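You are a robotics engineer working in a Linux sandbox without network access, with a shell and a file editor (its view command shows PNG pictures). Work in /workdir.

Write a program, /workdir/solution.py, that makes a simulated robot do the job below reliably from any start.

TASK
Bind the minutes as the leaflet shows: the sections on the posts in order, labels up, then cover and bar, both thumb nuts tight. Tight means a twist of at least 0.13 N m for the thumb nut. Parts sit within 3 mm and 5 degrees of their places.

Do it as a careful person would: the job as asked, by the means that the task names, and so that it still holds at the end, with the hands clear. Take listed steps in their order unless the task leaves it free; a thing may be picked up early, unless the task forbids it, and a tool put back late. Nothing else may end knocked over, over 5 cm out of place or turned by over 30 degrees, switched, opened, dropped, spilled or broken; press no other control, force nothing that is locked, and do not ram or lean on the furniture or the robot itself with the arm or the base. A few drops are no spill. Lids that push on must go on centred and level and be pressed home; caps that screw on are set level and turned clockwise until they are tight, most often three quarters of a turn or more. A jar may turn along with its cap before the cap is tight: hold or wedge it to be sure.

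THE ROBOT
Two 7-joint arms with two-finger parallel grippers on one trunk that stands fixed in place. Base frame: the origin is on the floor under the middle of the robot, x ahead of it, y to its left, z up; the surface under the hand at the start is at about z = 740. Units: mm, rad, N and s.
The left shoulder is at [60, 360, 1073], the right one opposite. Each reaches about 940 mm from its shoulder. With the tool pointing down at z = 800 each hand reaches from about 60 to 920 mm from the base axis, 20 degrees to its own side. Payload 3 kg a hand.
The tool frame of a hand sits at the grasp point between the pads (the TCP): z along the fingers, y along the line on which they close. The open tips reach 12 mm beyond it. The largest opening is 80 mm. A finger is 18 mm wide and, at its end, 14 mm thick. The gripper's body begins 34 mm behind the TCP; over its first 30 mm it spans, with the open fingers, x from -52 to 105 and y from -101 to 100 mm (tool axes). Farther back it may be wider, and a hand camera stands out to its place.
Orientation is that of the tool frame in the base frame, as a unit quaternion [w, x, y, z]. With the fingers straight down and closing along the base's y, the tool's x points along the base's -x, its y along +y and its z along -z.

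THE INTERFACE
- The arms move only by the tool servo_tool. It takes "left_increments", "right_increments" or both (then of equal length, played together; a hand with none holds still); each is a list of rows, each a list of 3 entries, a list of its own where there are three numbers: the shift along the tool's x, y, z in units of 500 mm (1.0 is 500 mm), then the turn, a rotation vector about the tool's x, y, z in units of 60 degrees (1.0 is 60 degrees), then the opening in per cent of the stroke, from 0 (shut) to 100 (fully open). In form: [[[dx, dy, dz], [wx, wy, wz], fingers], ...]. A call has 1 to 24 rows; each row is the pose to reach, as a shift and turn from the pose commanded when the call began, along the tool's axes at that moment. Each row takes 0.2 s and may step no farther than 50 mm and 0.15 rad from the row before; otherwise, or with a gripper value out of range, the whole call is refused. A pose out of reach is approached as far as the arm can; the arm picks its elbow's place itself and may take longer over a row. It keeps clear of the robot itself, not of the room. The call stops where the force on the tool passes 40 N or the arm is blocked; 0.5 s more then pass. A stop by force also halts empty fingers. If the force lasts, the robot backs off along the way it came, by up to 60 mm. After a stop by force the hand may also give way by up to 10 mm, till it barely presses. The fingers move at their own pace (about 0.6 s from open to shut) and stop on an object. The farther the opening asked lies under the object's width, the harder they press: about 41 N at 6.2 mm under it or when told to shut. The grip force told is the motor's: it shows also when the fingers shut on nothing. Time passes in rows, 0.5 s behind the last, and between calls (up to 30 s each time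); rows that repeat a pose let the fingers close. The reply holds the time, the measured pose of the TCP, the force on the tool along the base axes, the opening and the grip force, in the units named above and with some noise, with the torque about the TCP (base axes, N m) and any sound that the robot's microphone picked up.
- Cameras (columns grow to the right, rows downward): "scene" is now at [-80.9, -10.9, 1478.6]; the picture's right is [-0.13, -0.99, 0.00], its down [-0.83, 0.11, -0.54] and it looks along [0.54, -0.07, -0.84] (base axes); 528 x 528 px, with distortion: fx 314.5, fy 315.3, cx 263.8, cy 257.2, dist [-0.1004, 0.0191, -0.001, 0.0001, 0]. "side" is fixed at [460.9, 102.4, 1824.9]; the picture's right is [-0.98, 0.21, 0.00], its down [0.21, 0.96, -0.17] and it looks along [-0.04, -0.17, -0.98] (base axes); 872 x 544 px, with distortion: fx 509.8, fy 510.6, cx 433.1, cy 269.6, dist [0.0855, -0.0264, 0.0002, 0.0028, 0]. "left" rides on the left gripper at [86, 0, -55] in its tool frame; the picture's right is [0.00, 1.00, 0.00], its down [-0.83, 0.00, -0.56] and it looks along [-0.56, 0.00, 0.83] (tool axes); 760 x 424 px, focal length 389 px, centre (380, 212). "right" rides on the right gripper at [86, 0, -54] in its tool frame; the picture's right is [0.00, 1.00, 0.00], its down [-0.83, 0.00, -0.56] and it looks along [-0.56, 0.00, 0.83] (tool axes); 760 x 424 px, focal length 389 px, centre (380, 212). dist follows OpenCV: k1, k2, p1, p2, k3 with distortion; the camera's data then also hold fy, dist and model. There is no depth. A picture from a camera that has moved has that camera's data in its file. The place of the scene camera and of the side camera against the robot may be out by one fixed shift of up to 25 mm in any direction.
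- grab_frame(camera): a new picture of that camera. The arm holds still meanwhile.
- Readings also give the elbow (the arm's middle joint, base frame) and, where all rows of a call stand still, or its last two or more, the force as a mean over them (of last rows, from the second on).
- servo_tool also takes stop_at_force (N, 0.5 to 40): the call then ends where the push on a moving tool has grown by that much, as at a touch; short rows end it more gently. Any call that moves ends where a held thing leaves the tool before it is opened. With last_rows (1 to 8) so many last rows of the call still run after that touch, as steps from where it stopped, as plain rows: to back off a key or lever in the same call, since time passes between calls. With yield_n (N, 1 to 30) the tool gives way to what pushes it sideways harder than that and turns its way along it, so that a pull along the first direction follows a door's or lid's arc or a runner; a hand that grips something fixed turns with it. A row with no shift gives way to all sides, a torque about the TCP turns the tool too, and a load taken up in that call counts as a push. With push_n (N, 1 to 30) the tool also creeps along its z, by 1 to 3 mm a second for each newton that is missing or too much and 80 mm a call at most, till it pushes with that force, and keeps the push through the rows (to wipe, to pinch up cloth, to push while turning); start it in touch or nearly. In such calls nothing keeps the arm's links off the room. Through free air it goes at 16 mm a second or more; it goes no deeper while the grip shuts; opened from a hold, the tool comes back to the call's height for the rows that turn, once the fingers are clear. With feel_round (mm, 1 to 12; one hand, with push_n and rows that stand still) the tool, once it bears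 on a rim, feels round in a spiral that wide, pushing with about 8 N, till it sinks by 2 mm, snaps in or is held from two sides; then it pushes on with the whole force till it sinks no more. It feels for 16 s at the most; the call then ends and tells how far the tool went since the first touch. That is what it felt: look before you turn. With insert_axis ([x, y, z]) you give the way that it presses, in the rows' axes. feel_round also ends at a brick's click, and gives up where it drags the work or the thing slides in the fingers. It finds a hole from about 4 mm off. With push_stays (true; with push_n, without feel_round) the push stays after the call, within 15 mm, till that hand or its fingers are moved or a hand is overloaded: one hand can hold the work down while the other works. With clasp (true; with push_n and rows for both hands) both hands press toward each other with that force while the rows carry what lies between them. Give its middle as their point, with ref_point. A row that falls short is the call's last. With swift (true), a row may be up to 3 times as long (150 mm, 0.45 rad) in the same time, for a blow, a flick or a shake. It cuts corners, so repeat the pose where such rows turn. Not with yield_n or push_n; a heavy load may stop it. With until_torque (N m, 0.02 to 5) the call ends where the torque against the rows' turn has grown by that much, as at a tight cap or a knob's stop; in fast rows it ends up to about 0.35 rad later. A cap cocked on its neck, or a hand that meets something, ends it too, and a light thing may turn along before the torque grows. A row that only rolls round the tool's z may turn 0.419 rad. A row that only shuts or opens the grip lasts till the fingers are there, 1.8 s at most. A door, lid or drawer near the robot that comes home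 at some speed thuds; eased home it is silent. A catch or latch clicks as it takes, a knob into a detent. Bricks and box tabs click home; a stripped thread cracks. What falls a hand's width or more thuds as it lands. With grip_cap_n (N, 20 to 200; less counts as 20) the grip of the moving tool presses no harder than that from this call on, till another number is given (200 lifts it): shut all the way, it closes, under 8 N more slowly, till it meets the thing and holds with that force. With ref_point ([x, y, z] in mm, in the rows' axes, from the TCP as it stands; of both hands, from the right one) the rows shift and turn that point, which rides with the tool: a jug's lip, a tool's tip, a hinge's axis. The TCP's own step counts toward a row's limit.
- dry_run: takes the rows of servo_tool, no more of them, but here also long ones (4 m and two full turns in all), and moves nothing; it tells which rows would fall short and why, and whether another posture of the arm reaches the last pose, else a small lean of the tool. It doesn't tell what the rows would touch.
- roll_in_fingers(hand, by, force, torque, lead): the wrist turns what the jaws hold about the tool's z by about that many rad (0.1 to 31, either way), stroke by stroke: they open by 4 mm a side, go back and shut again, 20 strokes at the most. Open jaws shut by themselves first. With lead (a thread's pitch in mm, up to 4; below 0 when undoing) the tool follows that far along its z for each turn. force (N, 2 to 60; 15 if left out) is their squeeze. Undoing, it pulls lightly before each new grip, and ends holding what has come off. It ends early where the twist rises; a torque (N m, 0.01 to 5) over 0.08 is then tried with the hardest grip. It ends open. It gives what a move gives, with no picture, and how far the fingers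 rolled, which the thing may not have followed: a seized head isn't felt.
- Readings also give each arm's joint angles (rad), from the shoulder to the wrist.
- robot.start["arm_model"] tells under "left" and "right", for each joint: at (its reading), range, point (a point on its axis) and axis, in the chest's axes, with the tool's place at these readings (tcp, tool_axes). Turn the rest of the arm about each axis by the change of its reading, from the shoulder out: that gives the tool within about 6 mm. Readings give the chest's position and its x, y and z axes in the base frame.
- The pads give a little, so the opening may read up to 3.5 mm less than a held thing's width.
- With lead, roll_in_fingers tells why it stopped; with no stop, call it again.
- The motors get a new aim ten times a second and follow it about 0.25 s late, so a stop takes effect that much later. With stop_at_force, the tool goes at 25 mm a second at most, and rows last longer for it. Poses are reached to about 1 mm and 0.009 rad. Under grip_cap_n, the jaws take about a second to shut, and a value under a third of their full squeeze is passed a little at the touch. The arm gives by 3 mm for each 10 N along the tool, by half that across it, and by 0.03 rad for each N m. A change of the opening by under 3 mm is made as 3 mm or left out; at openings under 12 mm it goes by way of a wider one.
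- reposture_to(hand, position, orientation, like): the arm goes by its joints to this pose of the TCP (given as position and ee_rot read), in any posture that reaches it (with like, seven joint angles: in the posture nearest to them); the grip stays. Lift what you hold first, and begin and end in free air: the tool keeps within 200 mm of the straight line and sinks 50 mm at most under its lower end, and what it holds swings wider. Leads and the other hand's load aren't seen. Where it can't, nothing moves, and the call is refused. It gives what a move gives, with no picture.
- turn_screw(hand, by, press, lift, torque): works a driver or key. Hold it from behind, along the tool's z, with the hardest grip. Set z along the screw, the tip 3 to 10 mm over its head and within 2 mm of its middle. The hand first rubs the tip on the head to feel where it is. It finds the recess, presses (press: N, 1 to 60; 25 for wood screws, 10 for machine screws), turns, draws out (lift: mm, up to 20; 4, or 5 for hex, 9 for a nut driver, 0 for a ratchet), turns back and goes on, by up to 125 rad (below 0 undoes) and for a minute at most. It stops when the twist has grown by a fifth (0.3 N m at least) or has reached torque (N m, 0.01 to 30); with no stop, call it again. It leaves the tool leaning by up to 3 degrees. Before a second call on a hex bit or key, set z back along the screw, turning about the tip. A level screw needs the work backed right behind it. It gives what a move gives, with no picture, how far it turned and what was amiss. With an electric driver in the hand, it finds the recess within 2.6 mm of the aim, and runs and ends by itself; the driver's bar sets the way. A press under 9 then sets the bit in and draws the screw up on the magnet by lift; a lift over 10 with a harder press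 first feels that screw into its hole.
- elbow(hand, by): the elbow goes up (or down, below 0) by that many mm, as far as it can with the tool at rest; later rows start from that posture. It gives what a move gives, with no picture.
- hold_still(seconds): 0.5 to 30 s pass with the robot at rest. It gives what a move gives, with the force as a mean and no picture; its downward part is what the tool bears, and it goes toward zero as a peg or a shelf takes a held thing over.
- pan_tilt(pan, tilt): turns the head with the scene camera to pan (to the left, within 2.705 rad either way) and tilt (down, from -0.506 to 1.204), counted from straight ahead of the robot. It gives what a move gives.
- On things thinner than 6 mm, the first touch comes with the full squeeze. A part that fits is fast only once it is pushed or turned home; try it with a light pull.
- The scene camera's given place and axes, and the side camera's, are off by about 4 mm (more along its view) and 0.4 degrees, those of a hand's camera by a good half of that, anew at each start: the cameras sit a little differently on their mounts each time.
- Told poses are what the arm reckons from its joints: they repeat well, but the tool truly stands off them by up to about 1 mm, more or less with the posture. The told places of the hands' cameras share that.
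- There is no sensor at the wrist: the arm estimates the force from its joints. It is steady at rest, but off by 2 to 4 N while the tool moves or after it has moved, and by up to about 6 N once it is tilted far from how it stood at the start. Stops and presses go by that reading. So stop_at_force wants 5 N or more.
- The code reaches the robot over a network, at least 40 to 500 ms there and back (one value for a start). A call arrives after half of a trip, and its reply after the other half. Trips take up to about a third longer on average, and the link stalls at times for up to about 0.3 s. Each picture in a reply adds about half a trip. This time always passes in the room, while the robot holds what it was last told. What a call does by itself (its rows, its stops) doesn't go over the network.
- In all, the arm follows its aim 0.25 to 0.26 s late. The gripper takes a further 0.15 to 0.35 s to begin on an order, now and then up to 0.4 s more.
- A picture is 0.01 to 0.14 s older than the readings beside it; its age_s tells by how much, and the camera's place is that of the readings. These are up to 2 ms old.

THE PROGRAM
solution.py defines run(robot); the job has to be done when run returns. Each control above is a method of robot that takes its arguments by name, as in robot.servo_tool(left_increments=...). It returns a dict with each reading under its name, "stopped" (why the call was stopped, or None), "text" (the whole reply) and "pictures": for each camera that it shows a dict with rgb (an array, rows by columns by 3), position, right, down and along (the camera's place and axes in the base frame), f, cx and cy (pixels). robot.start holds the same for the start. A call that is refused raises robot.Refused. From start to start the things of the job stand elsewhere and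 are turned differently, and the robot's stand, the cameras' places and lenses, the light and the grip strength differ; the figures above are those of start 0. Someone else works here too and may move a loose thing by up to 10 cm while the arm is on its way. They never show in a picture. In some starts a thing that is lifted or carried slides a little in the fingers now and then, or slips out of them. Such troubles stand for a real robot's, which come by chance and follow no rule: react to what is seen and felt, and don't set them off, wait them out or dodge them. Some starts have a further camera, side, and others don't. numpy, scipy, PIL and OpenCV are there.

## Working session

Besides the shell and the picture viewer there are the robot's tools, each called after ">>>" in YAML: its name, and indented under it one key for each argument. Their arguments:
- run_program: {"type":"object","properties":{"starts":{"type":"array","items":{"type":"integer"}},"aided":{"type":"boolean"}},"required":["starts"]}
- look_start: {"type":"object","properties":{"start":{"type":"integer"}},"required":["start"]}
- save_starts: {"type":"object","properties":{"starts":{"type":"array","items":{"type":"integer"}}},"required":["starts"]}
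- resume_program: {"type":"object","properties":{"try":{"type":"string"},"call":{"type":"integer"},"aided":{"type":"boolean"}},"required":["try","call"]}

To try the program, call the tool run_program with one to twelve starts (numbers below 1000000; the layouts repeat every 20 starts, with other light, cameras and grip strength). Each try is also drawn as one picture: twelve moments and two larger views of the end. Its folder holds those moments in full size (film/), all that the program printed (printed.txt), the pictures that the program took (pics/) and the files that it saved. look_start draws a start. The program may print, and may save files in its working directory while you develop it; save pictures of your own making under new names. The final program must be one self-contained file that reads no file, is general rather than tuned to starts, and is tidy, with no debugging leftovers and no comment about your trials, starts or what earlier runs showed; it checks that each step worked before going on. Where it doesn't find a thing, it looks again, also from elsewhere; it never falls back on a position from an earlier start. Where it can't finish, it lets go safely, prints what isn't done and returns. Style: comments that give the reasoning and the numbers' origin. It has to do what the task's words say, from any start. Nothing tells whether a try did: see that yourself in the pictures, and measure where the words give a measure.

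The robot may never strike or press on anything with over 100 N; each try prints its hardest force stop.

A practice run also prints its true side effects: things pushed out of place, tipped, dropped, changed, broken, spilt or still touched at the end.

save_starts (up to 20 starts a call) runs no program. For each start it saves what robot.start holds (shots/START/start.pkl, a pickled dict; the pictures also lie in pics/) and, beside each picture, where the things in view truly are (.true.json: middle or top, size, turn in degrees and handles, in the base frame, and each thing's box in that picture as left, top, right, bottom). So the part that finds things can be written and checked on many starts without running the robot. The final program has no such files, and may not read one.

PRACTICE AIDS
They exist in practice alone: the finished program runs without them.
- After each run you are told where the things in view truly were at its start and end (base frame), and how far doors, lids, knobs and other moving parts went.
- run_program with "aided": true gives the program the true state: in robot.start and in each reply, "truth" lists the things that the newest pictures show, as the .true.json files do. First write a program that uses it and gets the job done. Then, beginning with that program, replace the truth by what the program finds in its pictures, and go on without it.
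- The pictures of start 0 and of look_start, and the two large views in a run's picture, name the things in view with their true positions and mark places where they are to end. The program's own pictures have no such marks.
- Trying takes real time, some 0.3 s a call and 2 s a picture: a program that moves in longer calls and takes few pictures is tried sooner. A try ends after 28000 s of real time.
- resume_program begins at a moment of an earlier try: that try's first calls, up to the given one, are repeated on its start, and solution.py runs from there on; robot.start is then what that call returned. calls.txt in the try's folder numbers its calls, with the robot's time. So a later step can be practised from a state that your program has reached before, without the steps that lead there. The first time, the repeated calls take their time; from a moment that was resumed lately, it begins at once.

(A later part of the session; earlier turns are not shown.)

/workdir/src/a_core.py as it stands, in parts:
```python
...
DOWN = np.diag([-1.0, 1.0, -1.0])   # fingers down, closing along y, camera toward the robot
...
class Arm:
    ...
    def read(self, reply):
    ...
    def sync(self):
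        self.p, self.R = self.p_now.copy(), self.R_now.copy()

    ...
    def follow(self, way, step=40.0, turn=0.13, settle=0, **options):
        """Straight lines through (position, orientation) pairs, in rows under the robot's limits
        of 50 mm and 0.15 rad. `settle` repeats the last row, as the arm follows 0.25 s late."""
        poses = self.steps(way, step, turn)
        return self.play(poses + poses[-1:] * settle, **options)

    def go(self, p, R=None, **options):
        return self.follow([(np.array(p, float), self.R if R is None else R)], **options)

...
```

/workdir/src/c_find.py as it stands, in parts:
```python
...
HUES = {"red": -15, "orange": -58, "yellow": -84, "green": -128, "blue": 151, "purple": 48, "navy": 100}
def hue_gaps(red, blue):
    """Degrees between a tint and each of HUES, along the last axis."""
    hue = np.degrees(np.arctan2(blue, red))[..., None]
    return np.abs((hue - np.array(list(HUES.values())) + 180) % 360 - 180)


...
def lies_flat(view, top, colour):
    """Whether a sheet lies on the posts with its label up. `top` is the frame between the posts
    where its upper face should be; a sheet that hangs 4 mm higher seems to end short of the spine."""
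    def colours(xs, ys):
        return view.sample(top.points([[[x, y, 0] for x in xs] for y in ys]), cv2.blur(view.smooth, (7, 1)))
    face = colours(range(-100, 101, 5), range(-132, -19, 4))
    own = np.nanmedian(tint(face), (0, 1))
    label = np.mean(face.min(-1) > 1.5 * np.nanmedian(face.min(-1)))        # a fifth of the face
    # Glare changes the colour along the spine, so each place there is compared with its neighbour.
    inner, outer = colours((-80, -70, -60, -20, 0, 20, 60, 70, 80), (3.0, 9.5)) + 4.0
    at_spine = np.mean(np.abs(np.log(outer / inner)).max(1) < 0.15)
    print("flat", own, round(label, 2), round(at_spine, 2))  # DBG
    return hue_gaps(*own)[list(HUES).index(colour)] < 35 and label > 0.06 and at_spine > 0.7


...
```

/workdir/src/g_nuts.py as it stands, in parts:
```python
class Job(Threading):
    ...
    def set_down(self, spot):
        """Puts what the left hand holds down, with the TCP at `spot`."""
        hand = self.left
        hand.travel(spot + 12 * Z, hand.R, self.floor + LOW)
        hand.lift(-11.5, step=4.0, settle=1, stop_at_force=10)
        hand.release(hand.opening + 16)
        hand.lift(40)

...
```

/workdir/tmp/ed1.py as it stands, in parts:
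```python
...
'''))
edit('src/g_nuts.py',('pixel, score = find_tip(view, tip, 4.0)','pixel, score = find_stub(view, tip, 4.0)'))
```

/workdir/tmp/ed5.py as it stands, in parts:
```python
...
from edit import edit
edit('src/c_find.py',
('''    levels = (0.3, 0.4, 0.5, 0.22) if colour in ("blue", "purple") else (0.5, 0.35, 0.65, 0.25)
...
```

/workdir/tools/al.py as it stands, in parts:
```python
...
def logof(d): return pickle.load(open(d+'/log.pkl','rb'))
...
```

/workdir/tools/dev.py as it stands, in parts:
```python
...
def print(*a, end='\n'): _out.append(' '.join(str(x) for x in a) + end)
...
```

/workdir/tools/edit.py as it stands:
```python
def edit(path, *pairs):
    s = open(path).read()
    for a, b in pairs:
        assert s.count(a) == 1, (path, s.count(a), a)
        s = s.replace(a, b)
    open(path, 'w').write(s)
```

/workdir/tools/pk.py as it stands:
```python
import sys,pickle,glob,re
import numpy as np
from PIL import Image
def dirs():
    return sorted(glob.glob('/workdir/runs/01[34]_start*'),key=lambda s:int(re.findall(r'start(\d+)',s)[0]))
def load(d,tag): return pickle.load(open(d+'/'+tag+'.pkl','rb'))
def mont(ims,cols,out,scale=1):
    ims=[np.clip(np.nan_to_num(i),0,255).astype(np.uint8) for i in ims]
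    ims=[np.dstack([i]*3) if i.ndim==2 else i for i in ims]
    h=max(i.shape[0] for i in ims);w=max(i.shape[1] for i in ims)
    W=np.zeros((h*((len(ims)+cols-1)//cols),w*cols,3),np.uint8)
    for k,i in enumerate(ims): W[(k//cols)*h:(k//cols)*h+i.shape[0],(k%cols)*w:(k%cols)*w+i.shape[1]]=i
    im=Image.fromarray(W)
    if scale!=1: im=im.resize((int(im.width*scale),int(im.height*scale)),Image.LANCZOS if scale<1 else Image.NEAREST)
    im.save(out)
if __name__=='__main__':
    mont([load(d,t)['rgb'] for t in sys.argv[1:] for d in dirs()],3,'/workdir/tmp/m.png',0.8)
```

>>> run_program:
  starts: [488,492,493,494,495,496,497,498,499,500,501,502]

```text
start 488: the program ran to its end; ended at 805 s after 398 calls; force stops 0; side effects: none; picture: runs/095_start488/film.png
truly, at the start (base frame, mm): orange section middle [608.0, -218.0, 829.0], turned 38.0 degrees; purple section middle [608.0, -335.0, 829.0], turned 38.0 degrees; blue section middle [608.0, -140.0, 829.0], turned 37.0 degrees; green section middle [608.0, -257.0, 829.0], turned 37.0 degrees; yellow section middle [608.0, -179.0, 829.0], turned 36.0 degrees; red section middle [608.0, -296.0, 829.0], turned 35.0 degrees; binder cover middle [608.0, -374.0, 825.0], turned -49.0 degrees; clamp bar middle [618.0, 210.0, 763.0], turned -90.0 degrees; thumb nut middle [561.0, 369.0, 756.0], turned -43.0 degrees; thumb nut middle [708.0, 307.0, 756.0], turned -145.0 degrees; binder back middle [623.0, 20.0, 774.0], turned -90.0 degrees; binder leaflet middle [910.0, 56.0, 873.0], turned -97.0 degrees; binding board middle [588.0, 0.0, 764.0], turned -90.0 degrees
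truly, at the end (base frame, mm): orange section middle [625.0, 14.0, 755.0], turned -90.0 degrees; purple section middle [624.0, 14.0, 760.0], turned -90.0 degrees; blue section middle [625.0, 14.0, 765.0], turned -90.0 degrees; green section middle [625.0, 14.0, 770.0], turned -91.0 degrees; yellow section middle [624.0, 14.0, 775.0], turned -91.0 degrees; red section middle [625.0, 13.0, 780.0], turned -90.0 degrees; binder cover middle [625.0, 20.0, 784.0], turned -90.0 degrees; clamp bar middle [626.0, 82.0, 787.0], turned -90.0 degrees; thumb nut middle [665.0, 82.0, 796.0], turned 95.0 degrees; thumb nut middle [585.0, 82.0, 796.0], turned 35.0 degrees
DONE ['navy@216'] slips 0 hookfails 0

start 492: the program ran to its end; ended at 670 s after 381 calls; force stops 0; side effects: none; picture: runs/095_start492/film.png
truly, at the start (base frame, mm): orange section middle [458.0, -268.0, 829.0], turned 47.0 degrees; purple section middle [458.0, -385.0, 829.0], turned 46.0 degrees; blue section middle [458.0, -190.0, 829.0], turned 45.0 degrees; green section middle [458.0, -307.0, 829.0], turned 44.0 degrees; yellow section middle [458.0, -229.0, 829.0], turned 43.0 degrees; red section middle [458.0, -346.0, 829.0], turned 42.0 degrees; binder cover middle [458.0, -424.0, 825.0], turned -58.0 degrees; clamp bar middle [468.0, 160.0, 763.0], turned -90.0 degrees; thumb nut middle [337.0, 107.0, 756.0], turned 180.0 degrees; thumb nut middle [425.0, 349.0, 756.0], turned 108.0 degrees; binder leaflet middle [752.0, -51.0, 873.0], turned -91.0 degrees; binder back middle [473.0, -30.0, 774.0], turned -90.0 degrees; binding board middle [438.0, -50.0, 764.0], turned -90.0 degrees; white lead middle [544.0, -640.0, 743.0]; white plug middle [635.0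, -604.0, 747.0], turned -90.0 degrees; white plug middle [635.0, -676.0, 747.0], turned -90.0 degrees
truly, at the end (base frame, mm): orange section middle [472.0, -35.0, 755.0], turned -91.0 degrees; purple section middle [472.0, -35.0, 760.0], turned -91.0 degrees; blue section middle [472.0, -35.0, 765.0], turned -91.0 degrees; green section middle [472.0, -35.0, 770.0], turned -91.0 degrees; yellow section middle [471.0, -35.0, 775.0], turned -91.0 degrees; red section middle [472.0, -35.0, 780.0], turned -91.0 degrees; binder cover middle [472.0, -29.0, 784.0], turned -91.0 degrees; clamp bar middle [473.0, 34.0, 787.0], turned -91.0 degrees; thumb nut middle [513.0, 32.0, 796.0], turned -54.0 degrees; thumb nut middle [433.0, 34.0, 796.0], turned -69.0 degrees; white lead middle [544.0, -640.0, 743.0]; white plug middle [635.0, -604.0, 747.0], turned -90.0 degrees; white plug middle [635.0, -676.0, 747.0], turned -90.0 degrees
DONE [] slips 0 hookfails 0

start 493: the program ran to its end; ended at 670 s after 370 calls; force stops 0; side effects: none; picture: runs/095_start493/film.png
truly, at the start (base frame, mm): orange section middle [508.0, -218.0, 829.0], turned 40.0 degrees; purple section middle [508.0, -335.0, 829.0], turned 40.0 degrees; blue section middle [508.0, -140.0, 829.0], turned 39.0 degrees; green section middle [508.0, -257.0, 829.0], turned 38.0 degrees; yellow section middle [508.0, -179.0, 829.0], turned 38.0 degrees; red section middle [508.0, -296.0, 829.0], turned 37.0 degrees; binder cover middle [508.0, -374.0, 825.0], turned -51.0 degrees; clamp bar middle [518.0, 210.0, 763.0], turned -90.0 degrees; thumb nut middle [565.0, 365.0, 756.0], turned 37.0 degrees; thumb nut middle [466.0, 359.0, 756.0], turned 125.0 degrees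; binder back middle [523.0, 20.0, 774.0], turned -90.0 degrees; binding board middle [488.0, 0.0, 764.0], turned -90.0 degrees; binder leaflet middle [812.0, -15.0, 873.0], turned -80.0 degrees; white lead middle [594.0, -590.0, 743.0]; white plug middle [685.0, -554.0, 747.0], turned -90.0 degrees; white plug middle [685.0, -626.0, 747.0], turned -90.0 degrees
truly, at the end (base frame, mm): orange section middle [523.0, 15.0, 755.0], turned -90.0 degrees; purple section middle [523.0, 15.0, 760.0], turned -90.0 degrees; blue section middle [523.0, 15.0, 765.0], turned -90.0 degrees; green section middle [523.0, 14.0, 770.0], turned -90.0 degrees; yellow section middle [522.0, 14.0, 775.0], turned -90.0 degrees; red section middle [523.0, 14.0, 780.0], turned -90.0 degrees; binder cover middle [523.0, 20.0, 784.0], turned -90.0 degrees; clamp bar middle [523.0, 83.0, 787.0], turned -90.0 degrees; thumb nut middle [483.0, 83.0, 796.0], turned -135.0 degrees; thumb nut middle [563.0, 83.0, 796.0], turned -112.0 degrees; white lead middle [594.0, -590.0, 743.0]
DONE [] slips 0 hookfails 0

start 494: the program ran to its end; ended at 1064 s after 540 calls; force stops 0; side effects: none; picture: runs/095_start494/film.png
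truly, at the start (base frame, mm): orange section middle [508.0, -218.0, 829.0], turned 44.0 degrees; purple section middle [508.0, -335.0, 829.0], turned 43.0 degrees; blue section middle [508.0, -140.0, 829.0], turned 42.0 degrees; green section middle [508.0, -257.0, 829.0], turned 41.0 degrees; yellow section middle [508.0, -179.0, 829.0], turned 41.0 degrees; red section middle [508.0, -296.0, 829.0], turned 40.0 degrees; binder cover middle [508.0, -374.0, 825.0], turned -58.0 degrees; clamp bar middle [518.0, 210.0, 763.0], turned -90.0 degrees; thumb nut middle [500.0, 163.0, 756.0], turned 88.0 degrees; thumb nut middle [390.0, 218.0, 756.0], turned -43.0 degrees; binder leaflet middle [771.0, -19.0, 873.0], turned -90.0 degrees; binder back middle [523.0, 20.0, 774.0], turned -90.0 degrees; binding board middle [488.0, 0.0, 764.0], turned -90.0 degrees; white lead middle [594.0, -590.0, 743.0]; white plug middle [685.0, -554.0, 747.0], turned -90.0 degrees
truly, at the end (base frame, mm): orange section middle [522.0, 13.0, 755.0], turned -90.0 degrees; purple section middle [521.0, 13.0, 760.0], turned -90.0 degrees; blue section middle [521.0, 13.0, 765.0], turned -90.0 degrees; green section middle [522.0, 13.0, 770.0], turned -90.0 degrees; yellow section middle [522.0, 13.0, 775.0], turned -90.0 degrees; red section middle [521.0, 13.0, 780.0], turned -90.0 degrees; binder cover middle [522.0, 19.0, 784.0], turned -90.0 degrees; clamp bar middle [522.0, 81.0, 787.0], turned -90.0 degrees; thumb nut middle [562.0, 82.0, 796.0], turned -144.0 degrees; thumb nut middle [482.0, 82.0, 796.0], turned 130.0 degrees; white lead middle [594.0, -590.0, 743.0]
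DONE ['yellow@156', 'yellow@178', 'yellow@215', 'yellow@252'] slips 2 hookfails 0

start 495: the program ran to its end; ended at 730 s after 370 calls; force stops 0; side effects: none; picture: runs/095_start495/film.png
truly, at the start (base frame, mm): orange section middle [608.0, -168.0, 829.0], turned 44.0 degrees; purple section middle [608.0, -285.0, 829.0], turned 43.0 degrees; blue section middle [608.0, -90.0, 829.0], turned 42.0 degrees; green section middle [608.0, -207.0, 829.0], turned 42.0 degrees; yellow section middle [608.0, -129.0, 829.0], turned 41.0 degrees; red section middle [608.0, -246.0, 829.0], turned 40.0 degrees; binder cover middle [608.0, -324.0, 825.0], turned -55.0 degrees; clamp bar middle [618.0, 260.0, 763.0], turned -90.0 degrees; thumb nut middle [605.0, 342.0, 756.0], turned 69.0 degrees; thumb nut middle [525.0, 402.0, 756.0], turned 100.0 degrees; binder back middle [623.0, 70.0, 774.0], turned -90.0 degrees; binding board middle [588.0, 50.0, 764.0], turned -90.0 degrees; binder leaflet middle [906.0, 130.0, 873.0], turned -89.0 degrees
truly, at the end (base frame, mm): orange section middle [623.0, 64.0, 755.0], turned -89.0 degrees; purple section middle [623.0, 64.0, 760.0], turned -89.0 degrees; blue section middle [623.0, 64.0, 765.0], turned -89.0 degrees; green section middle [623.0, 64.0, 770.0], turned -89.0 degrees; yellow section middle [623.0, 64.0, 775.0], turned -89.0 degrees; red section middle [622.0, 64.0, 780.0], turned -89.0 degrees; binder cover middle [623.0, 70.0, 784.0], turned -89.0 degrees; clamp bar middle [621.0, 132.0, 787.0], turned -89.0 degrees; thumb nut middle [582.0, 132.0, 796.0], turned -99.0 degrees; thumb nut middle [662.0, 133.0, 796.0], turned -140.0 degrees
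DONE [] slips 0 hookfails 0

start 496: the program ran to its end; ended at 860 s after 464 calls; force stops 0; side effects: none; picture: runs/095_start496/film.png
truly, at the start (base frame, mm): orange section middle [458.0, -218.0, 829.0], turned 38.0 degrees; purple section middle [458.0, -335.0, 829.0], turned 38.0 degrees; blue section middle [458.0, -140.0, 829.0], turned 37.0 degrees; green section middle [458.0, -257.0, 829.0], turned 36.0 degrees; yellow section middle [458.0, -179.0, 829.0], turned 36.0 degrees; red section middle [458.0, -296.0, 829.0], turned 35.0 degrees; binder cover middle [458.0, -374.0, 825.0], turned -49.0 degrees; clamp bar middle [468.0, 210.0, 763.0], turned -90.0 degrees; thumb nut middle [422.0, 379.0, 756.0], turned 111.0 degrees; thumb nut middle [561.0, 346.0, 756.0], turned -145.0 degrees; binder leaflet middle [763.0, 39.0, 873.0], turned -83.0 degrees; binder back middle [473.0, 20.0, 774.0], turned -90.0 degrees; binding board middle [438.0, 0.0, 764.0], turned -90.0 degrees; white plug middle [635.0, -554.0, 747.0], turned -90.0 degrees; loudspeaker middle [763.0, -550.0, 816.0], turned -90.0 degrees; white lead middle [544.0, -590.0, 743.0]
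truly, at the end (base frame, mm): orange section middle [472.0, 18.0, 755.0], turned -90.0 degrees; purple section middle [472.0, 18.0, 760.0], turned -90.0 degrees; blue section middle [472.0, 18.0, 765.0], turned -90.0 degrees; green section middle [473.0, 18.0, 770.0], turned -90.0 degrees; yellow section middle [472.0, 18.0, 775.0], turned -90.0 degrees; red section middle [472.0, 18.0, 780.0], turned -90.0 degrees; binder cover middle [473.0, 24.0, 784.0], turned -90.0 degrees; clamp bar middle [473.0, 86.0, 787.0], turned -90.0 degrees; thumb nut middle [512.0, 86.0, 796.0], turned -111.0 degrees; thumb nut middle [432.0, 87.0, 796.0], turned 42.0 degrees; white lead middle [544.0, -590.0, 743.0]; white plug middle [635.0, -554.0, 747.0], turned -90.0 degrees; white plug middle [635.0, -626.0, 747.0], turned -90.0 degrees
DONE ['yellow@145', 'yellow@166', 'yellow@188'] slips 1 hookfails 0

start 497: the program ran to its end; ended at 906 s after 467 calls; force stops 0; side effects: none; picture: runs/095_start497/film.png
truly, at the start (base frame, mm): orange section middle [558.0, -218.0, 829.0], turned 35.0 degrees; purple section middle [558.0, -335.0, 829.0], turned 34.0 degrees; blue section middle [558.0, -140.0, 829.0], turned 34.0 degrees; green section middle [558.0, -257.0, 829.0], turned 33.0 degrees; yellow section middle [558.0, -179.0, 829.0], turned 32.0 degrees; red section middle [558.0, -296.0, 829.0], turned 32.0 degrees; binder cover middle [558.0, -374.0, 825.0], turned -47.0 degrees; clamp bar middle [568.0, 210.0, 763.0], turned -90.0 degrees; thumb nut middle [675.0, 325.0, 756.0], turned 33.0 degrees; thumb nut middle [583.0, 253.0, 756.0], turned -4.0 degrees; binder back middle [573.0, 20.0, 774.0], turned -90.0 degrees; binder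 leaflet middle [838.0, 29.0, 873.0], turned -96.0 degrees; binding board middle [538.0, 0.0, 764.0], turned -90.0 degrees; white lead middle [644.0, -590.0, 743.0]; white plug middle [735.0, -554.0, 747.0], turned -90.0 degrees
truly, at the end (base frame, mm): orange section middle [571.0, 15.0, 755.0], turned -90.0 degrees; purple section middle [572.0, 15.0, 760.0], turned -90.0 degrees; blue section middle [572.0, 15.0, 765.0], turned -90.0 degrees; green section middle [571.0, 15.0, 770.0], turned -90.0 degrees; yellow section middle [571.0, 15.0, 775.0], turned -90.0 degrees; red section middle [571.0, 15.0, 780.0], turned -90.0 degrees; binder cover middle [571.0, 21.0, 784.0], turned -91.0 degrees; clamp bar middle [572.0, 84.0, 787.0], turned -91.0 degrees; thumb nut middle [532.0, 84.0, 796.0], turned -145.0 degrees; thumb nut middle [612.0, 83.0, 796.0], turned 98.0 degrees; white lead middle [644.0, -590.0, 743.0]
DONE ['red@179', 'red@201', 'red@222'] slips 1 hookfails 0

start 498: the program ran to its end; ended at 684 s after 388 calls; force stops 0; side effects: none; picture: runs/095_start498/film.png
truly, at the start (base frame, mm): orange section middle [458.0, -118.0, 829.0], turned 37.0 degrees; purple section middle [458.0, -235.0, 829.0], turned 36.0 degrees; blue section middle [458.0, -40.0, 829.0], turned 36.0 degrees; green section middle [458.0, -157.0, 829.0], turned 35.0 degrees; yellow section middle [458.0, -79.0, 829.0], turned 35.0 degrees; red section middle [458.0, -196.0, 829.0], turned 34.0 degrees; binder cover middle [458.0, -274.0, 825.0], turned -49.0 degrees; clamp bar middle [468.0, 310.0, 763.0], turned -90.0 degrees; thumb nut middle [452.0, 436.0, 756.0], turned -20.0 degrees; thumb nut middle [538.0, 351.0, 756.0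], turned -36.0 degrees; binder leaflet middle [741.0, 52.0, 873.0], turned -94.0 degrees; binder back middle [473.0, 120.0, 774.0], turned -90.0 degrees; binding board middle [438.0, 100.0, 764.0], turned -90.0 degrees; white plug middle [635.0, -454.0, 747.0], turned -90.0 degrees
truly, at the end (base frame, mm): orange section middle [475.0, 114.0, 755.0], turned -89.0 degrees; purple section middle [474.0, 114.0, 760.0], turned -89.0 degrees; blue section middle [474.0, 113.0, 765.0], turned -89.0 degrees; green section middle [474.0, 113.0, 770.0], turned -89.0 degrees; yellow section middle [475.0, 113.0, 775.0], turned -89.0 degrees; red section middle [475.0, 113.0, 780.0], turned -89.0 degrees; binder cover middle [474.0, 119.0, 784.0], turned -89.0 degrees; clamp bar middle [474.0, 181.0, 787.0], turned -89.0 degrees; thumb nut middle [513.0, 182.0, 796.0], turned 99.0 degrees; thumb nut middle [433.0, 181.0, 796.0], turned 150.0 degrees; white lead middle [544.0, -490.0, 743.0]; white plug middle [635.0, -454.0, 747.0], turned -90.0 degrees; white plug middle [635.0, -526.0, 747.0], turned -90.0 degrees
DONE [] slips 0 hookfails 1

start 499: the program ran to its end; ended at 771 s after 389 calls; force stops 0; side effects: none; picture: runs/095_start499/film.png
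truly, at the start (base frame, mm): orange section middle [608.0, -218.0, 829.0], turned 40.0 degrees; purple section middle [608.0, -335.0, 829.0], turned 39.0 degrees; blue section middle [608.0, -140.0, 829.0], turned 38.0 degrees; green section middle [608.0, -257.0, 829.0], turned 38.0 degrees; yellow section middle [608.0, -179.0, 829.0], turned 37.0 degrees; red section middle [608.0, -296.0, 829.0], turned 36.0 degrees; binder cover middle [608.0, -374.0, 825.0], turned -54.0 degrees; clamp bar middle [618.0, 210.0, 763.0], turned -90.0 degrees; thumb nut middle [619.0, 128.0, 756.0], turned -55.0 degrees; thumb nut middle [564.0, 266.0, 756.0], turned 58.0 degrees; binding board middle [588.0, 0.0, 764.0], turned -90.0 degrees; binder back middle [623.0, 20.0, 774.0], turned -90.0 degrees; white lead middle [694.0, -590.0, 743.0]; white plug middle [785.0, -554.0, 747.0], turned -90.0 degrees
truly, at the end (base frame, mm): orange section middle [624.0, 15.0, 755.0], turned -90.0 degrees; purple section middle [624.0, 15.0, 760.0], turned -90.0 degrees; blue section middle [623.0, 15.0, 765.0], turned -90.0 degrees; green section middle [624.0, 15.0, 770.0], turned -90.0 degrees; yellow section middle [624.0, 15.0, 775.0], turned -90.0 degrees; red section middle [623.0, 15.0, 780.0], turned -90.0 degrees; binder cover middle [624.0, 21.0, 784.0], turned -90.0 degrees; clamp bar middle [624.0, 84.0, 787.0], turned -90.0 degrees; thumb nut middle [664.0, 83.0, 796.0], turned 67.0 degrees; thumb nut middle [584.0, 84.0, 796.0], turned -118.0 degrees
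DONE [] slips 0 hookfails 0

start 500: the program ran to its end; ended at 767 s after 373 calls; force stops 0; side effects: none; picture: runs/095_start500/film.png
truly, at the start (base frame, mm): orange section middle [408.0, -268.0, 829.0], turned 41.0 degrees; purple section middle [408.0, -385.0, 829.0], turned 40.0 degrees; blue section middle [408.0, -190.0, 829.0], turned 40.0 degrees; green section middle [408.0, -307.0, 829.0], turned 39.0 degrees; yellow section middle [408.0, -229.0, 829.0], turned 38.0 degrees; red section middle [408.0, -346.0, 829.0], turned 38.0 degrees; binder cover middle [408.0, -424.0, 825.0], turned -52.0 degrees; clamp bar middle [418.0, 160.0, 763.0], turned -90.0 degrees; thumb nut middle [484.0, 328.0, 756.0], turned 0.0 degrees; thumb nut middle [319.0, 235.0, 756.0], turned 61.0 degrees; white plug middle [585.0, -604.0, 747.0], turned -90.0 degrees; binder leaflet middle [715.0, -41.0, 873.0], turned -79.0 degrees; white lead middle [494.0, -640.0, 743.0]; loudspeaker middle [713.0, -600.0, 816.0], turned -90.0 degrees; binder back middle [423.0, -30.0, 774.0], turned -90.0 degrees; white plug middle [585.0, -676.0, 747.0], turned -90.0 degrees
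truly, at the end (base frame, mm): orange section middle [422.0, -36.0, 755.0], turned -90.0 degrees; purple section middle [421.0, -36.0, 760.0], turned -90.0 degrees; blue section middle [422.0, -36.0, 765.0], turned -90.0 degrees; green section middle [422.0, -36.0, 770.0], turned -90.0 degrees; yellow section middle [421.0, -36.0, 775.0], turned -90.0 degrees; red section middle [422.0, -36.0, 780.0], turned -90.0 degrees; binder cover middle [422.0, -31.0, 784.0], turned -90.0 degrees; clamp bar middle [422.0, 31.0, 787.0], turned -90.0 degrees; thumb nut middle [381.0, 31.0, 796.0], turned -170.0 degrees; thumb nut middle [461.0, 32.0, 796.0], turned -174.0 degrees; white lead middle [494.0, -640.0, 743.0]; white plug middle [585.0, -604.0, 747.0], turned -90.0 degrees; white plug middle [585.0, -676.0, 747.0], turned -90.0 degrees; loudspeaker middle [713.0, -600.0, 816.0], turned -90.0 degrees
DONE [] slips 0 hookfails 0

start 501: the program ran to its end; ended at 685 s after 381 calls; force stops 0; side effects: none; picture: runs/095_start501/film.png
truly, at the start (base frame, mm): orange section middle [558.0, -168.0, 829.0], turned 39.0 degrees; purple section middle [558.0, -285.0, 829.0], turned 38.0 degrees; blue section middle [558.0, -90.0, 829.0], turned 37.0 degrees; green section middle [558.0, -207.0, 829.0], turned 37.0 degrees; yellow section middle [558.0, -129.0, 829.0], turned 36.0 degrees; red section middle [558.0, -246.0, 829.0], turned 35.0 degrees; binder cover middle [558.0, -324.0, 825.0], turned -52.0 degrees; clamp bar middle [568.0, 260.0, 763.0], turned -90.0 degrees; thumb nut middle [691.0, 250.0, 756.0], turned 149.0 degrees; thumb nut middle [435.0, 351.0, 756.0], turned 84.0 degrees; binder back middle [573.0, 70.0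, 774.0], turned -90.0 degrees; binding board middle [538.0, 50.0, 764.0], turned -90.0 degrees
truly, at the end (base frame, mm): orange section middle [572.0, 68.0, 755.0], turned -89.0 degrees; purple section middle [572.0, 68.0, 760.0], turned -89.0 degrees; blue section middle [572.0, 68.0, 765.0], turned -89.0 degrees; green section middle [572.0, 68.0, 770.0], turned -89.0 degrees; yellow section middle [572.0, 68.0, 775.0], turned -89.0 degrees; red section middle [572.0, 68.0, 780.0], turned -89.0 degrees; binder cover middle [572.0, 74.0, 784.0], turned -89.0 degrees; clamp bar middle [571.0, 136.0, 787.0], turned -89.0 degrees; thumb nut middle [611.0, 137.0, 796.0], turned -79.0 degrees; thumb nut middle [531.0, 136.0, 796.0], turned -79.0 degrees; white lead middle [644.0, -540.0, 743.0]
DONE [] slips 0 hookfails 0

start 502: the program ran to its end; ended at 649 s after 370 calls; force stops 0; side effects: none; picture: runs/095_start502/film.png
truly, at the start (base frame, mm): orange section middle [558.0, -268.0, 829.0], turned 49.0 degrees; purple section middle [558.0, -385.0, 829.0], turned 48.0 degrees; blue section middle [558.0, -190.0, 829.0], turned 47.0 degrees; green section middle [558.0, -307.0, 829.0], turned 46.0 degrees; yellow section middle [558.0, -229.0, 829.0], turned 45.0 degrees; red section middle [558.0, -346.0, 829.0], turned 44.0 degrees; binder cover middle [558.0, -424.0, 825.0], turned -59.0 degrees; clamp bar middle [568.0, 160.0, 763.0], turned -90.0 degrees; thumb nut middle [470.0, 301.0, 756.0], turned -37.0 degrees; thumb nut middle [466.0, 233.0, 756.0], turned -8.0 degrees; binder back middle [573.0, -30.0, 774.0], turned -90.0 degrees; binding board middle [538.0, -50.0, 764.0], turned -90.0 degrees; white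 lead middle [644.0, -640.0, 743.0]; white plug middle [735.0, -604.0, 747.0], turned -90.0 degrees; white plug middle [735.0, -676.0, 747.0], turned -90.0 degrees
truly, at the end (base frame, mm): orange section middle [574.0, -34.0, 755.0], turned -89.0 degrees; purple section middle [573.0, -34.0, 760.0], turned -89.0 degrees; blue section middle [574.0, -34.0, 765.0], turned -89.0 degrees; green section middle [574.0, -34.0, 770.0], turned -89.0 degrees; yellow section middle [573.0, -34.0, 775.0], turned -89.0 degrees; red section middle [573.0, -34.0, 780.0], turned -89.0 degrees; binder cover middle [574.0, -28.0, 784.0], turned -89.0 degrees; clamp bar middle [573.0, 34.0, 787.0], turned -89.0 degrees; thumb nut middle [532.0, 34.0, 796.0], turned -156.0 degrees; thumb nut middle [612.0, 35.0, 796.0], turned 165.0 degrees; white lead middle [644.0, -640.0, 743.0]
DONE [] slips 0 hookfails 0
```

```bash
cd /workdir; awk '/STEP the sections/{p=1} p' runs/095_start488/out.txt | cut -c1-170 | head -24; echo; grep -B7 -A8 "HOOK FAILED" runs/095_start498/out.txt | cut -c1-170; grep -h "^felt" runs/09[35]*/out.txt | wc -l;  grep -h "^tight" runs/09[35]*/out.txt | cut -c1-200 | sort | uniq -c | sort -rn | head
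```

```text
STEP the sections 185
posts [ 0.  -0.1 -0.1] -0.04 [0.68, 0.68]
edge [ 0.  -0.5  0. ] 0.68
holes [ 1.6 -7.1 18.1] [ 1.6  0.9 -1.9] 0.02 0.59 [ 0.  -1.4 -4.2]
posts [ 0.3 -0.3 -0.7] -0.57 [0.57, 0.63]
holes [-0.3  1.7  5.2] [-0.3  0.7  1.2] 0.14 0.54 [ 1.2 -0.9 -0.5]
holes [-0.3 -1.6 -4.2] [-0.3  0.2 -1.3] -0.04 0.67 [0.4 0.9 0.2]
posts [-0.6 -0.5  0.3] 0.77 [0.7, 0.74]
flat [0.08 0.1 ] 0.2 1.0
posts [ 0.3  0.3 -0.2] -0.06 [0.72, 0.74]
flat [0.08 0.11] 0.2 1.0
saved drop_216 clock 405.9
sheet 3 [ 20.19 238.73  36.4 ] [ 1.    0.   -0.01] [ 0.01 -0.01  1.  ] 0.78
in rack [ 19.39  87.41 102.78] [0.15 0.57 0.81] [0.76 0.16]
label up True
posts [-0.3 -0.4 -0.2] -0.07 [0.69, 0.74]
posts [ 0.1  1.2 -0.1] -0.15 [0.69, 0.72]
STEP the cover 242
pair [ 0.1 -0.4  0. ] 80.0 [0.56, 0.66]
pair [ 0.3 -0.7  0. ] 79.8 [0.57, 0.7]
bar grip [0.  0.  4.5] 18.50465754039294
!! 253 sink_on_posts stopped in row 9 (left hand): the force on the tool changed by as much as was asked; the c []
sunk [ 2.09 -0.4  -0.4 ] [0.3 0.8 0.8]
felt [ 2.29 -0.5  -0.7 ] [-2.2  1.4  6.3]

STEP the sections 185
posts [-0.  -0.1  0.3] -0.04 [0.66, 0.68]
edge [-0.  -0.5  0. ] 0.66
holes [ -2.3 -10.   18.7] [-2.3 -1.9 -1.3] 0.19 0.54 [-1.8 -1.5 -1.1]
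posts [0.1 0.1 0.2] -0.42 [0.55, 0.62]
holes [0.3 0.6 4.4] [ 0.3 -0.4  0.4] -0.03 0.56 [-3.   0.6 -0.2]
holes [-0.2  1.4 -0.8] [-0.1  3.2  2.1] 0.09 0.52 [-2.3  4.3  1.2]
HOOK FAILED
posts [-0.1  0.5  0.3] 0.4 [0.62, 0.68]
holes [-4.  -9.7 19. ] [-4.  -1.6 -1. ] 0.57 0.54 [-2.2 -1.2 -0.6]
posts [ 0.1  0.1 -0. ] -0.22 [0.55, 0.63]
holes [-0.1  2.3  4.6] [-0.1  1.3  0.6] -0.39 0.54 [-2.8 -0.6  0.9]
holes [ 0.2 -1.8 -4. ] [ 0.2  0.  -1.1] -0.03 0.56 [-2.2  4.8  0.4]
posts [-0.1 -0.1  0.3] 0.27 [0.72, 0.77]
flat [-0.1   0.25] 0.21 1.0
posts [-0.4  1.   0.2] 0.27 [0.72, 0.73]
8
     31 tight the twist at the wrist rose to the torque asked for ['fingers rolled: 0.035']
      5 tight the twist at the wrist rose to the torque asked for ['fingers rolled: 0.017']
      4 tight the twist at the wrist rose to the torque asked for ['fingers rolled: 0.297']
      2 tight the twist at the wrist rose to the torque asked for ['fingers rolled: 0.367']
      2 tight the twist at the wrist rose to the torque asked for ['fingers rolled: 0.192']
      1 tight the twist at the wrist rose to the torque asked for ['fingers rolled: 0.401']
      1 tight the twist at the wrist rose to the torque asked for ['fingers rolled: 0.349']
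      1 tight None ['fingers rolled: 0.995']
```

```bash
cd /workdir; grep -B5 -A2 "^felt" runs/09[35]*/out.txt | cut -c6-170; grep -h "^sunk" runs/09[35]*/out.txt | awk '{gsub(/[\[\]]/," "); print $2,$3,$4}' | sort -n | (head -4; echo ...; tail -6)
```

```text
093_start484/out.txt-STEP the first thumb nut 322
093_start484/out.txt-nut [-0.27  0.26  0.  ] 0.62
093_start484/out.txt-nut grip 22.8 [0.53 0.   2.6 ] 41.8
093_start484/out.txt-tip [-0.11 -2.36  0.  ] 0.5
093_start484/out.txt-sunk [ 0.65  0.71 -1.89] [-3.2  3.6  6.9]
093_start484/out.txt:felt [ 0.25  1.01 -4.59] [-2.5  1.9  5.3]
093_start484/out.txt-!! 389 is_tight the twist at the wrist rose to the torque asked for []
093_start484/out.txt-tight the twist at the wrist rose to the torque asked for ['fingers rolled: 0.035']

095_start488/out.txt-pair [ 0.1 -0.4  0. ] 80.0 [0.56, 0.66]
095_start488/out.txt-pair [ 0.3 -0.7  0. ] 79.8 [0.57, 0.7]
095_start488/out.txt-bar grip [0.  0.  4.5] 18.50465754039294
095_start488/out.txt-!! 253 sink_on_posts stopped in row 9 (left hand): the force on the tool changed by as much as was asked; the c []
095_start488/out.txt-sunk [ 2.09 -0.4  -0.4 ] [0.3 0.8 0.8]
095_start488/out.txt:felt [ 2.29 -0.5  -0.7 ] [-2.2  1.4  6.3]
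095_start488/out.txt-!! 255 sink_on_posts stopped in row 5 (left hand): it sank and bears again, or is held from two sides; the comm []
095_start488/out.txt:felt [ 0.79  0.8  -8.4 ] [-0.1  0.2  1.4]
095_start488/out.txt-posts [ 0.2 -0.5  0.3] 0.57 [0.7, 0.63]
095_start488/out.txt-STEP the bar 259

095_start494/out.txt-pair [-0.4  0.3  0. ] 79.6 [0.66, 0.74]
095_start494/out.txt-pair [-1.3  0.4  0. ] 79.7 [0.54, 0.7]
095_start494/out.txt-bar grip [0.  0.  4.5] 18.518640861826498
095_start494/out.txt-!! 379 sink_on_posts stopped in row 9 (left hand): the force on the tool changed by as much as was asked; the c []
095_start494/out.txt-sunk [-1.8  -0.29 -0.18] [2.4 1.2 0.4]
095_start494/out.txt:felt [-1.7  -0.39 -0.48] [0.4 1.5 8.4]
095_start494/out.txt-!! 381 sink_on_posts stopped in row 5 (left hand): it sank and bears again, or is held from two sides; the comm []
095_start494/out.txt:felt [-0.5  -0.39 -9.08] [0.7 2.  1.5]
095_start494/out.txt-posts [ 1.1 -1.  -1.9] -1.71 [0.68, 0.54]
095_start494/out.txt-STEP the bar 385

095_start496/out.txt-STEP the cover 308
095_start496/out.txt-pair [-0.1  0.1  0. ] 80.0 [0.68, 0.74]
095_start496/out.txt-pair [-1.1 -0.7  0. ] 79.9 [0.53, 0.7]
095_start496/out.txt-bar grip [0.  0.  4.5] 18.499355579652615
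095_start496/out.txt-sunk [ 0.37 -2.87 -0.6 ] [-2.9 -0.1  8.1]
095_start496/out.txt:felt [ 0.57 -3.07 -0.6 ] [-3.  -0.1  8.1]
095_start496/out.txt-!! 321 sink_on_posts stopped in row 5 (left hand): it sank and bears again, or is held from two sides; the comm []
095_start496/out.txt:felt [ 0.47 -0.17 -9.3 ] [ 0.  -2.8 -0.1]
095_start496/out.txt-posts [ 1.1 -0.9 -1.3] -1.93 [0.73, 0.62]
095_start496/out.txt-STEP the bar 325

095_start499/out.txt-STEP the first thumb nut 316
095_start499/out.txt-nut [1.61 0.22 0.  ] 0.66
095_start499/out.txt-nut grip 23.2 [ 0.03 -0.06  2.3 ] 31.4
095_start499/out.txt-tip [1.46 1.31 0.  ] 0.53
095_start499/out.txt-sunk [ 0.   -0.81 -1.5 ] [-2.5  0.   3.8]
095_start499/out.txt:felt [-0.4  -0.71 -4.6 ] [-3.5 -1.6  5.2]
095_start499/out.txt-!! 383 is_tight the twist at the wrist rose to the torque asked for []
095_start499/out.txt-tight the twist at the wrist rose to the torque asked for ['fingers rolled: 0.035']
-1.8 -0.29 -0.18
-0.79 0.29 -4.4
-0.78 0.46 -4.4
-0.66 0.4 -5.18
...
```

```bash
cd /workdir; cat > tmp/v1.py <<'EOF'
import sys; sys.path.insert(0,'tools')
from al import *
for D,a,b in (('runs/095_start488',245,257),('runs/095_start494',371,383),('runs/095_start496',311,323)):
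    print(D)
    for e in logof(D):
        r=e['reply']
        if a<e['n']<b and 'left_position' in r:
            w,x,y,z=r['left_ee_rot']; R=Rotation.from_quat([x,y,z,w]).as_matrix()
            print(e['n'],e['where'][-1],np.round(r['left_position'],1),np.degrees(Rotation.from_matrix(R@DOWN.T).as_rotvec()).round(1),r['left_opening'],r['left_force'],np.array(r['left_joint angles']))
EOF
python tmp/v1.py
```

```text
runs/095_start488
247 pick_bar [620.1 209.8 783.3] [-0.2 -0.3 -0.2] 33.8 [-0.9, 1.1, -0.4] [ 0.17  0.58  0.08  2.09 -0.09  0.47  0.32]
248 pick_bar [620.  210.1 768.7] [-0.2 -0.2 -0.2] 33.8 [-0.4, 0.4, 0.1] [ 0.17  0.61  0.08  2.08 -0.1   0.45  0.32]
249 grip [620.  210.2 768.7] [-0.2 -0.2 -0.2] 19.4 [-0.4, 0.4, 0.2] [ 0.17  0.61  0.08  2.08 -0.1   0.45  0.32]
250 lift_to [619.9 210.  837.6] [-0.2 -0.2 -0.2] 19.4 [-0.1, 0.6, -1.0] [ 0.16  0.45  0.1   2.11 -0.07  0.57  0.31]
251 lay_bar [627.3  82.3 826.2] [-0.1 -0.1 -0.1] 19.4 [0.8, 0.9, -1.2] [ 0.34  0.6   0.12  1.9  -0.11  0.65  0.52]
252 sink_on_posts [627.8  82.9 808.8] [-0.1 -0.1 -0.1] 19.4 [0.1, 2.0, -1.3] [ 0.35  0.63  0.11  1.89 -0.11  0.62  0.52]
253 sink_on_posts [628.5  82.8 806.3] [-0.1 -0.2 -0.1] 19.4 [0.3, 0.8, 0.8] [ 0.35  0.64  0.11  1.89 -0.11  0.62  0.52]
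254 sink_on_posts [628.7  82.7 806. ] [-0.1 -0.2 -0.1] 19.4 [-2.2, 1.4, 6.3] [ 0.35  0.64  0.11  1.89 -0.11  0.62  0.52]
255 sink_on_posts [627.2  84.  798.3] [ 0.  -0.1 -0.1] 19.4 [-0.1, 0.2, 1.4] [ 0.35  0.65  0.1   1.89 -0.11  0.6   0.52]
256 release [627.2  84.  798.3] [ 0.  -0.1 -0.1] 36.5 [-0.7, 0.7, 0.4] [ 0.35  0.65  0.1   1.89 -0.11  0.6   0.52]
runs/095_start494
373 pick_bar [517.6 208.9 784.6] [ 0.1  0.1 -0.2] 34.5 [2.1, 3.2, -1.2] [-1.7  -0.78  2.15  2.33  1.17  0.7  -0.46]
374 pick_bar [517.  209.1 769.6] [ 0.1  0.1 -0.3] 34.5 [0.5, 2.7, 0.0] [-1.73 -0.81  2.19  2.32  1.21  0.69 -0.49]
375 grip [517.  209.1 769.5] [ 0.1  0.1 -0.3] 19.0 [0.5, 2.7, 0.0] [-1.73 -0.81  2.19  2.32  1.21  0.69 -0.49]
376 lift_to [517.2 209.3 838.7] [ 0.1  0.2 -0.3] 19.0 [0.9, 3.1, -0.6] [-1.57 -0.7   1.97  2.38  1.03  0.76 -0.38]
377 lay_bar [517.4  81.8 827.3] [-0.1  0.1 -0.7] 19.0 [0.5, 1.4, -1.1] [-1.5  -0.8   2.07  2.19  1.04  0.82 -0.14]
378 sink_on_posts [518.   81.8 810.6] [-0.1  0.1 -0.6] 19.0 [2.8, 0.4, -0.3] [-1.53 -0.82  2.11  2.18  1.07  0.8  -0.16]
379 sink_on_posts [518.4  82.1 807.3] [-0.1  0.1 -0.6] 19.0 [2.4, 1.2, 0.4] [-1.54 -0.83  2.12  2.17  1.08  0.8  -0.16]
380 sink_on_posts [518.5  82.  807. ] [-0.1  0.1 -0.6] 19.0 [0.4, 1.5, 8.4] [-1.54 -0.83  2.12  2.17  1.08  0.8  -0.16]
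381 sink_on_posts [519.7  82.  798.4] [ 0.  -0.3 -0.3] 19.0 [0.7, 2.0, 1.5] [-1.55 -0.85  2.14  2.16  1.1   0.79 -0.17]
382 release [519.7  82.  798.4] [ 0.  -0.3 -0.3] 36.0 [0.4, 2.0, 1.0] [-1.55 -0.85  2.14  2.16  1.1   0.79 -0.17]
runs/095_start496
313 pick_bar [469.6 207.7 784.1] [-0.2  0.  -0.1] 34.6 [0.8, -3.1, -1.0] [-0.02  0.35  0.3   2.57 -0.39  0.26  0.64]
314 pick_bar [469.4 208.5 769.7] [-0.2  0.  -0.1] 34.6 [-0.7, -2.1, -0.9] [ 0.02  0.39  0.25  2.55 -0.43  0.22  0.67]
315 grip [469.4 208.6 769.6] [-0.2  0.  -0.1] 19.1 [-0.7, -2.2, -0.9] [ 0.02  0.39  0.25  2.55 -0.43  0.22  0.67]
316 lift_to [468.9 208.4 838.7] [-0.2  0.  -0.1] 19.1 [0.6, -2.7, -1.9] [-0.12  0.17  0.44  2.61 -0.19  0.38  0.49]
317 lay_bar [471.4  84.3 827.7] [0.  0.1 1. ] 19.1 [1.3, -1.9, -0.9] [ 0.13  0.34  0.42  2.4  -0.31  0.45  0.83]
318 sink_on_posts [472.   84.2 810.4] [0.  0.1 1. ] 19.1 [-0.7, -2.0, -1.8] [ 0.15  0.38  0.39  2.39 -0.36  0.42  0.86]
319 sink_on_posts [472.2  83.7 807. ] [0.1 0.  1. ] 19.1 [-2.9, -0.1, 8.1] [ 0.16  0.39  0.38  2.39 -0.36  0.41  0.87]
320 sink_on_posts [472.4  83.5 807. ] [0.1 0.  1. ] 19.1 [-3.0, -0.1, 8.1] [ 0.16  0.4   0.38  2.38 -0.36  0.41  0.87]
321 sink_on_posts [472.3  86.4 798.3] [-0.3 -0.3  1. ] 19.1 [0.0, -2.8, -0.1] [ 0.17  0.41  0.36  2.39 -0.38  0.38  0.88]
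322 release [472.3  86.4 798.2] [-0.3 -0.3  1. ] 36.0 [0.0, -2.6, -1.1] [ 0.17  0.41  0.36  2.39 -0.38  0.38  0.88]
```

```bash
cd /workdir; cat > tmp/ed6.py <<'EOF'
import sys; sys.path.insert(0,'tools')
from edit import edit
edit('src/g_nuts.py',
('''        hand = self.left
        hand.go(touch + 3 * Z, step=8.0, settle=2, stop_at_force=12)
        hand.go(touch - 4.6 * Z, step=1.0, settle=1, stop_at_force=12)
''','''        hand, R = self.left, self.left.R
        hand.go(touch + 4 * Z, step=8.0, settle=2, stop_at_force=12)
        print("above", hand.p_now - touch)  # DBG
        hand.sync()                                     # over many moves the tracked pose drifts by some mm
        hand.follow([(touch + 2.5 * Z, R), (touch - 4.6 * Z, R)], step=1.0, settle=1, stop_at_force=12)
'''))
edit('src/c_find.py',
('''    return hue_gaps(*own)[list(HUES).index(colour)] < 35 and label > 0.06 and at_spine > 0.7
''','''    right = np.hypot(*own) < 0.36 if colour == "navy" else hue_gaps(*own)[list(HUES).index(colour)] < 35
    return right and label > 0.06 and at_spine > 0.7
'''))
EOF
python tmp/ed6.py; ./mk.sh x6 && echo BUILT; cat > tmp/v4.py <<'EOF'
import glob,re,numpy as np
S=[]
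for f in glob.glob('runs/0[7-9]*/out.txt'):
    t=open(f).read()
    if 'STEP the sections' not in t: continue
    for l in t.split('STEP the sections')[1].split('\n'):
        m=re.match(r'flat \[\s*(\S+)\s+(\S+)\s*\] (\S+) (\S+)',l)
        if m: S.append((round(np.hypot(float(m[1]),float(m[2])),2),m[3],m[4],f[5:17]))
S.sort(); print(len(S),S[:3],S[-8:])
EOF
python tmp/v4.py
```

```text
BUILT
91 [(np.float64(0.13), '0.2', '1.0', '095_start488'), (np.float64(0.13), '0.21', '1.0', '092_start459'), (np.float64(0.13), '0.21', '1.0', '095_start501')] [(np.float64(0.25), '0.21', '1.0', '083_start409'), (np.float64(0.25), '0.21', '1.0', '093_start484'), (np.float64(0.26), '0.2', '1.0', '092_start455'), (np.float64(0.26), '0.21', '1.0', '085_start438'), (np.float64(0.27), '0.21', '1.0', '084_start430'), (np.float64(0.27), '0.21', '1.0', '095_start498'), (np.float64(0.3), '0.21', '1.0', '086_start446'), (np.float64(0.34), '0.21', '1.0', '085_start439')]
```

```bash
cd /workdir; sed -i 's/right = np.hypot(\*own) < 0.36 if/right = np.hypot(*own) < 0.5 if/' src/c_find.py; cat > tmp/v7.py <<'EOF'
import glob,re,numpy as np
n=0
for f in sorted(glob.glob('runs/0[7-9]*/out.txt')):
    t=open(f).read()
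    if 'STEP the sections' not in t: continue
    n+=1; ev=[]
    for l in t.split('\n'):
        m=re.match(r'(nut|edge|posts|pair) \[\s*(\S+)\s+(\S+)\s+(\S+)\s*\] (\S+)',l)
        if m and np.hypot(float(m[2]),float(m[3]))>9: ev.append(l[:40])
        if m and m[1]=='nut' and float(m[5])<0.3: ev.append(l[:40])
        if l.startswith(('DROPPED','sloped')): ev.append(l[:12])
    if ev: print(f[5:17],ev[:6])
print(n)
EOF
python tmp/v7.py
```

```text
076_start405 ['nut [-151.59  -27.14    0.  ] 0.76', 'nut [-34.92  71.62   0.  ] 0.64', 'posts [  2.6 -10.7  -9.6] 2.34 [0.53, 0.', 'posts [  1.6 -10.6  -9.5] 2.79 [0.55, 0.', 'posts [-3.1  8.7  2.6] -3.66 [0.56, 0.54']
083_start401 ['DROPPED', 'DROPPED']
083_start418 ['nut [81.76  6.5   0.  ] 0.72']
083_start421 ['nut [-0.79  3.17  0.  ] 0.0', 'DROPPED']
084_start405 ['nut [1.86 4.19 0.  ] 0.0']
084_start424 ['nut [ 0.16 -7.94  0.  ] 0.0']
084_start428 ['DROPPED', 'nut [8.79 0.21 0.  ] 0.0']
084_start429 ['nut [-0.75 -5.18  0.  ] 0.0']
085_start422 ['posts [0.4 9.3 3.1] -3.67 [0.44, 0.38]', 'posts [-0.2  9.4 -0.4] -0.03 [0.6, 0.6]']
085_start438 ['DROPPED']
085_start441 ['posts [-6.8  6.5  6.3] 0.41 [0.48, 0.48]', 'posts [-6.4  6.7  6.5] 0.26 [0.46, 0.52]', 'posts [-9.7  2.8 -3.9] 15.96 [0.47, 0.5]', 'posts [-8.9  8.7  2.5] 14.43 [0.49, 0.49']
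086_start449 ['DROPPED']
092_start447 ['nut [-5.41 -1.82  0.  ] 0.0']
092_start459 ['posts [-3.4 12.6 -0.7] -1.03 [0.58, 0.59']
092_start460 ['DROPPED']
092_start470 ['DROPPED']
093_start482 ['DROPPED']
093_start485 ['DROPPED']
093_start487 ['nut [-4.15 -8.51  0.  ] 0.0', 'nut [-4.15 -8.51  0.  ] 0.0']
095_start494 ['DROPPED']
095_start497 ['nut [-1.51 -9.62  0.  ] 0.0', 'nut [-1.51 -9.62  0.  ] 0.0']
095_start499 ['nut [ 4.61 -6.67  0.  ] 0.0']
90
```

```bash
cd /workdir; for r in 093_start487 095_start497 095_start499 084_start429; do echo == $r; grep -B3 -A7 -m1 -E "^nut \[.*\] 0.0$" runs/$r/out.txt | cut -c1-160; done
```

```text
== 093_start487
strip [436.78 477.3  764.7 ] -89.39225724020555 [0.24 0.2 ]
strip [618.73 159.14 764.7 ] -0.05228730345061277 [0.73 0.71]
level 16.391418800618112
nut [-4.15 -8.51  0.  ] 0.0
ways [(np.float64(0.971), 749, [-0.0, -0.0, -1.0]), (np.float64(0.9), 749, [0.0, 0.0, 1.0])] 0.9
rack [ 602.35 -187.83  898.69] 0.0994458050581039 [ 2.  4.  8.  9.  8. 13.] [-18.  48. -86.  18.  82. -50.]
posts [0.1 0.1 0.2] -0.2 [0.66, 0.71]
--- orange
posts [ 1.2 -1.4  0.3] 0.24 [0.67, 0.72]
posts [-0.1  0.1  0.3] -0.03 [0.63, 0.71]
edge [-0.  -2.5  0. ] 0.82
== 095_start497
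['orange', 'purple', 'blue', 'green', 'yellow', 'red']
strip [567.92 209.59 764.7 ] -0.05414015425008656 [0.74 0.72]
level 15.682849966901017
nut [-1.51 -9.62  0.  ] 0.0
ways [(np.float64(0.939), 749, [-0.0, -0.0, -1.0]), (np.float64(0.923), 749, [0.0, 0.0, 1.0])] 0.923
rack [ 556.14 -141.64  898.68] -0.3361404676380109 [ 1.  2.  7. 12.  6. 11.] [-18.  48. -88.  16.  82. -52.]
posts [-0.1  0.1 -0.2] -0.16 [0.75, 0.79]
--- orange
posts [-0.4 -0.1  0.1] -0.57 [0.73, 0.8]
posts [0.1 0.1 0.1] 0.01 [0.73, 0.79]
edge [ 0.  -1.5  0. ] 0.8
== 095_start499
['orange', 'purple', 'blue', 'green', 'yellow', 'red']
strip [617.72 208.36 765.1 ] -0.08201551057994093 [0.76 0.73]
level 15.755762849567418
nut [ 4.61 -6.67  0.  ] 0.0
ways [(np.float64(0.953), 749, [-0.0, -0.0, -1.0]), (np.float64(0.9), 749, [0.0, 0.0, 1.0])] 0.9
nut [0.6  1.36 0.  ] 0.75
nut grip 22.4 [0.14 0.53 3.  ] 31.7
rack [ 604.04 -140.84  899.1 ] -0.15615927142411656 [1. 6. 7. 7. 4. 8.] [-16.  48. -84.  16.  82. -50.]
posts [0.1 0.1 0.2] -0.13 [0.72, 0.77]
--- orange
posts [-0.7  0.6  0.3] -0.47 [0.75, 0.8]
== 084_start429
['orange', 'purple', 'blue', 'green', 'yellow', 'red']
strip [616.99 160.19 764.5 ] 0.09821044276705039 [0.78 0.74]
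level 14.86049502682556
nut [-0.75 -5.18  0.  ] 0.0
ways [(np.float64(0.02), 740, [0.3, 1.0, 0.0]), (np.float64(0.02), 740, [-0.4, -0.9, 0.0])] 0.013
nut [0.67 0.16 0.  ] 0.7
nut grip 22.8 [-0.    0.87  2.4 ] 28.5
rack [ 610.97 -190.85  898.5 ] 0.1908165297739457 [ 2.  1.  6. 18.  8. 16.] [-18.  48. -86.  16.  82. -50.]
posts [0.2 0.2 0.2] -0.04 [0.74, 0.78]
--- orange
posts [0.8 0.9 0.1] -0.24 [0.75, 0.79]
```

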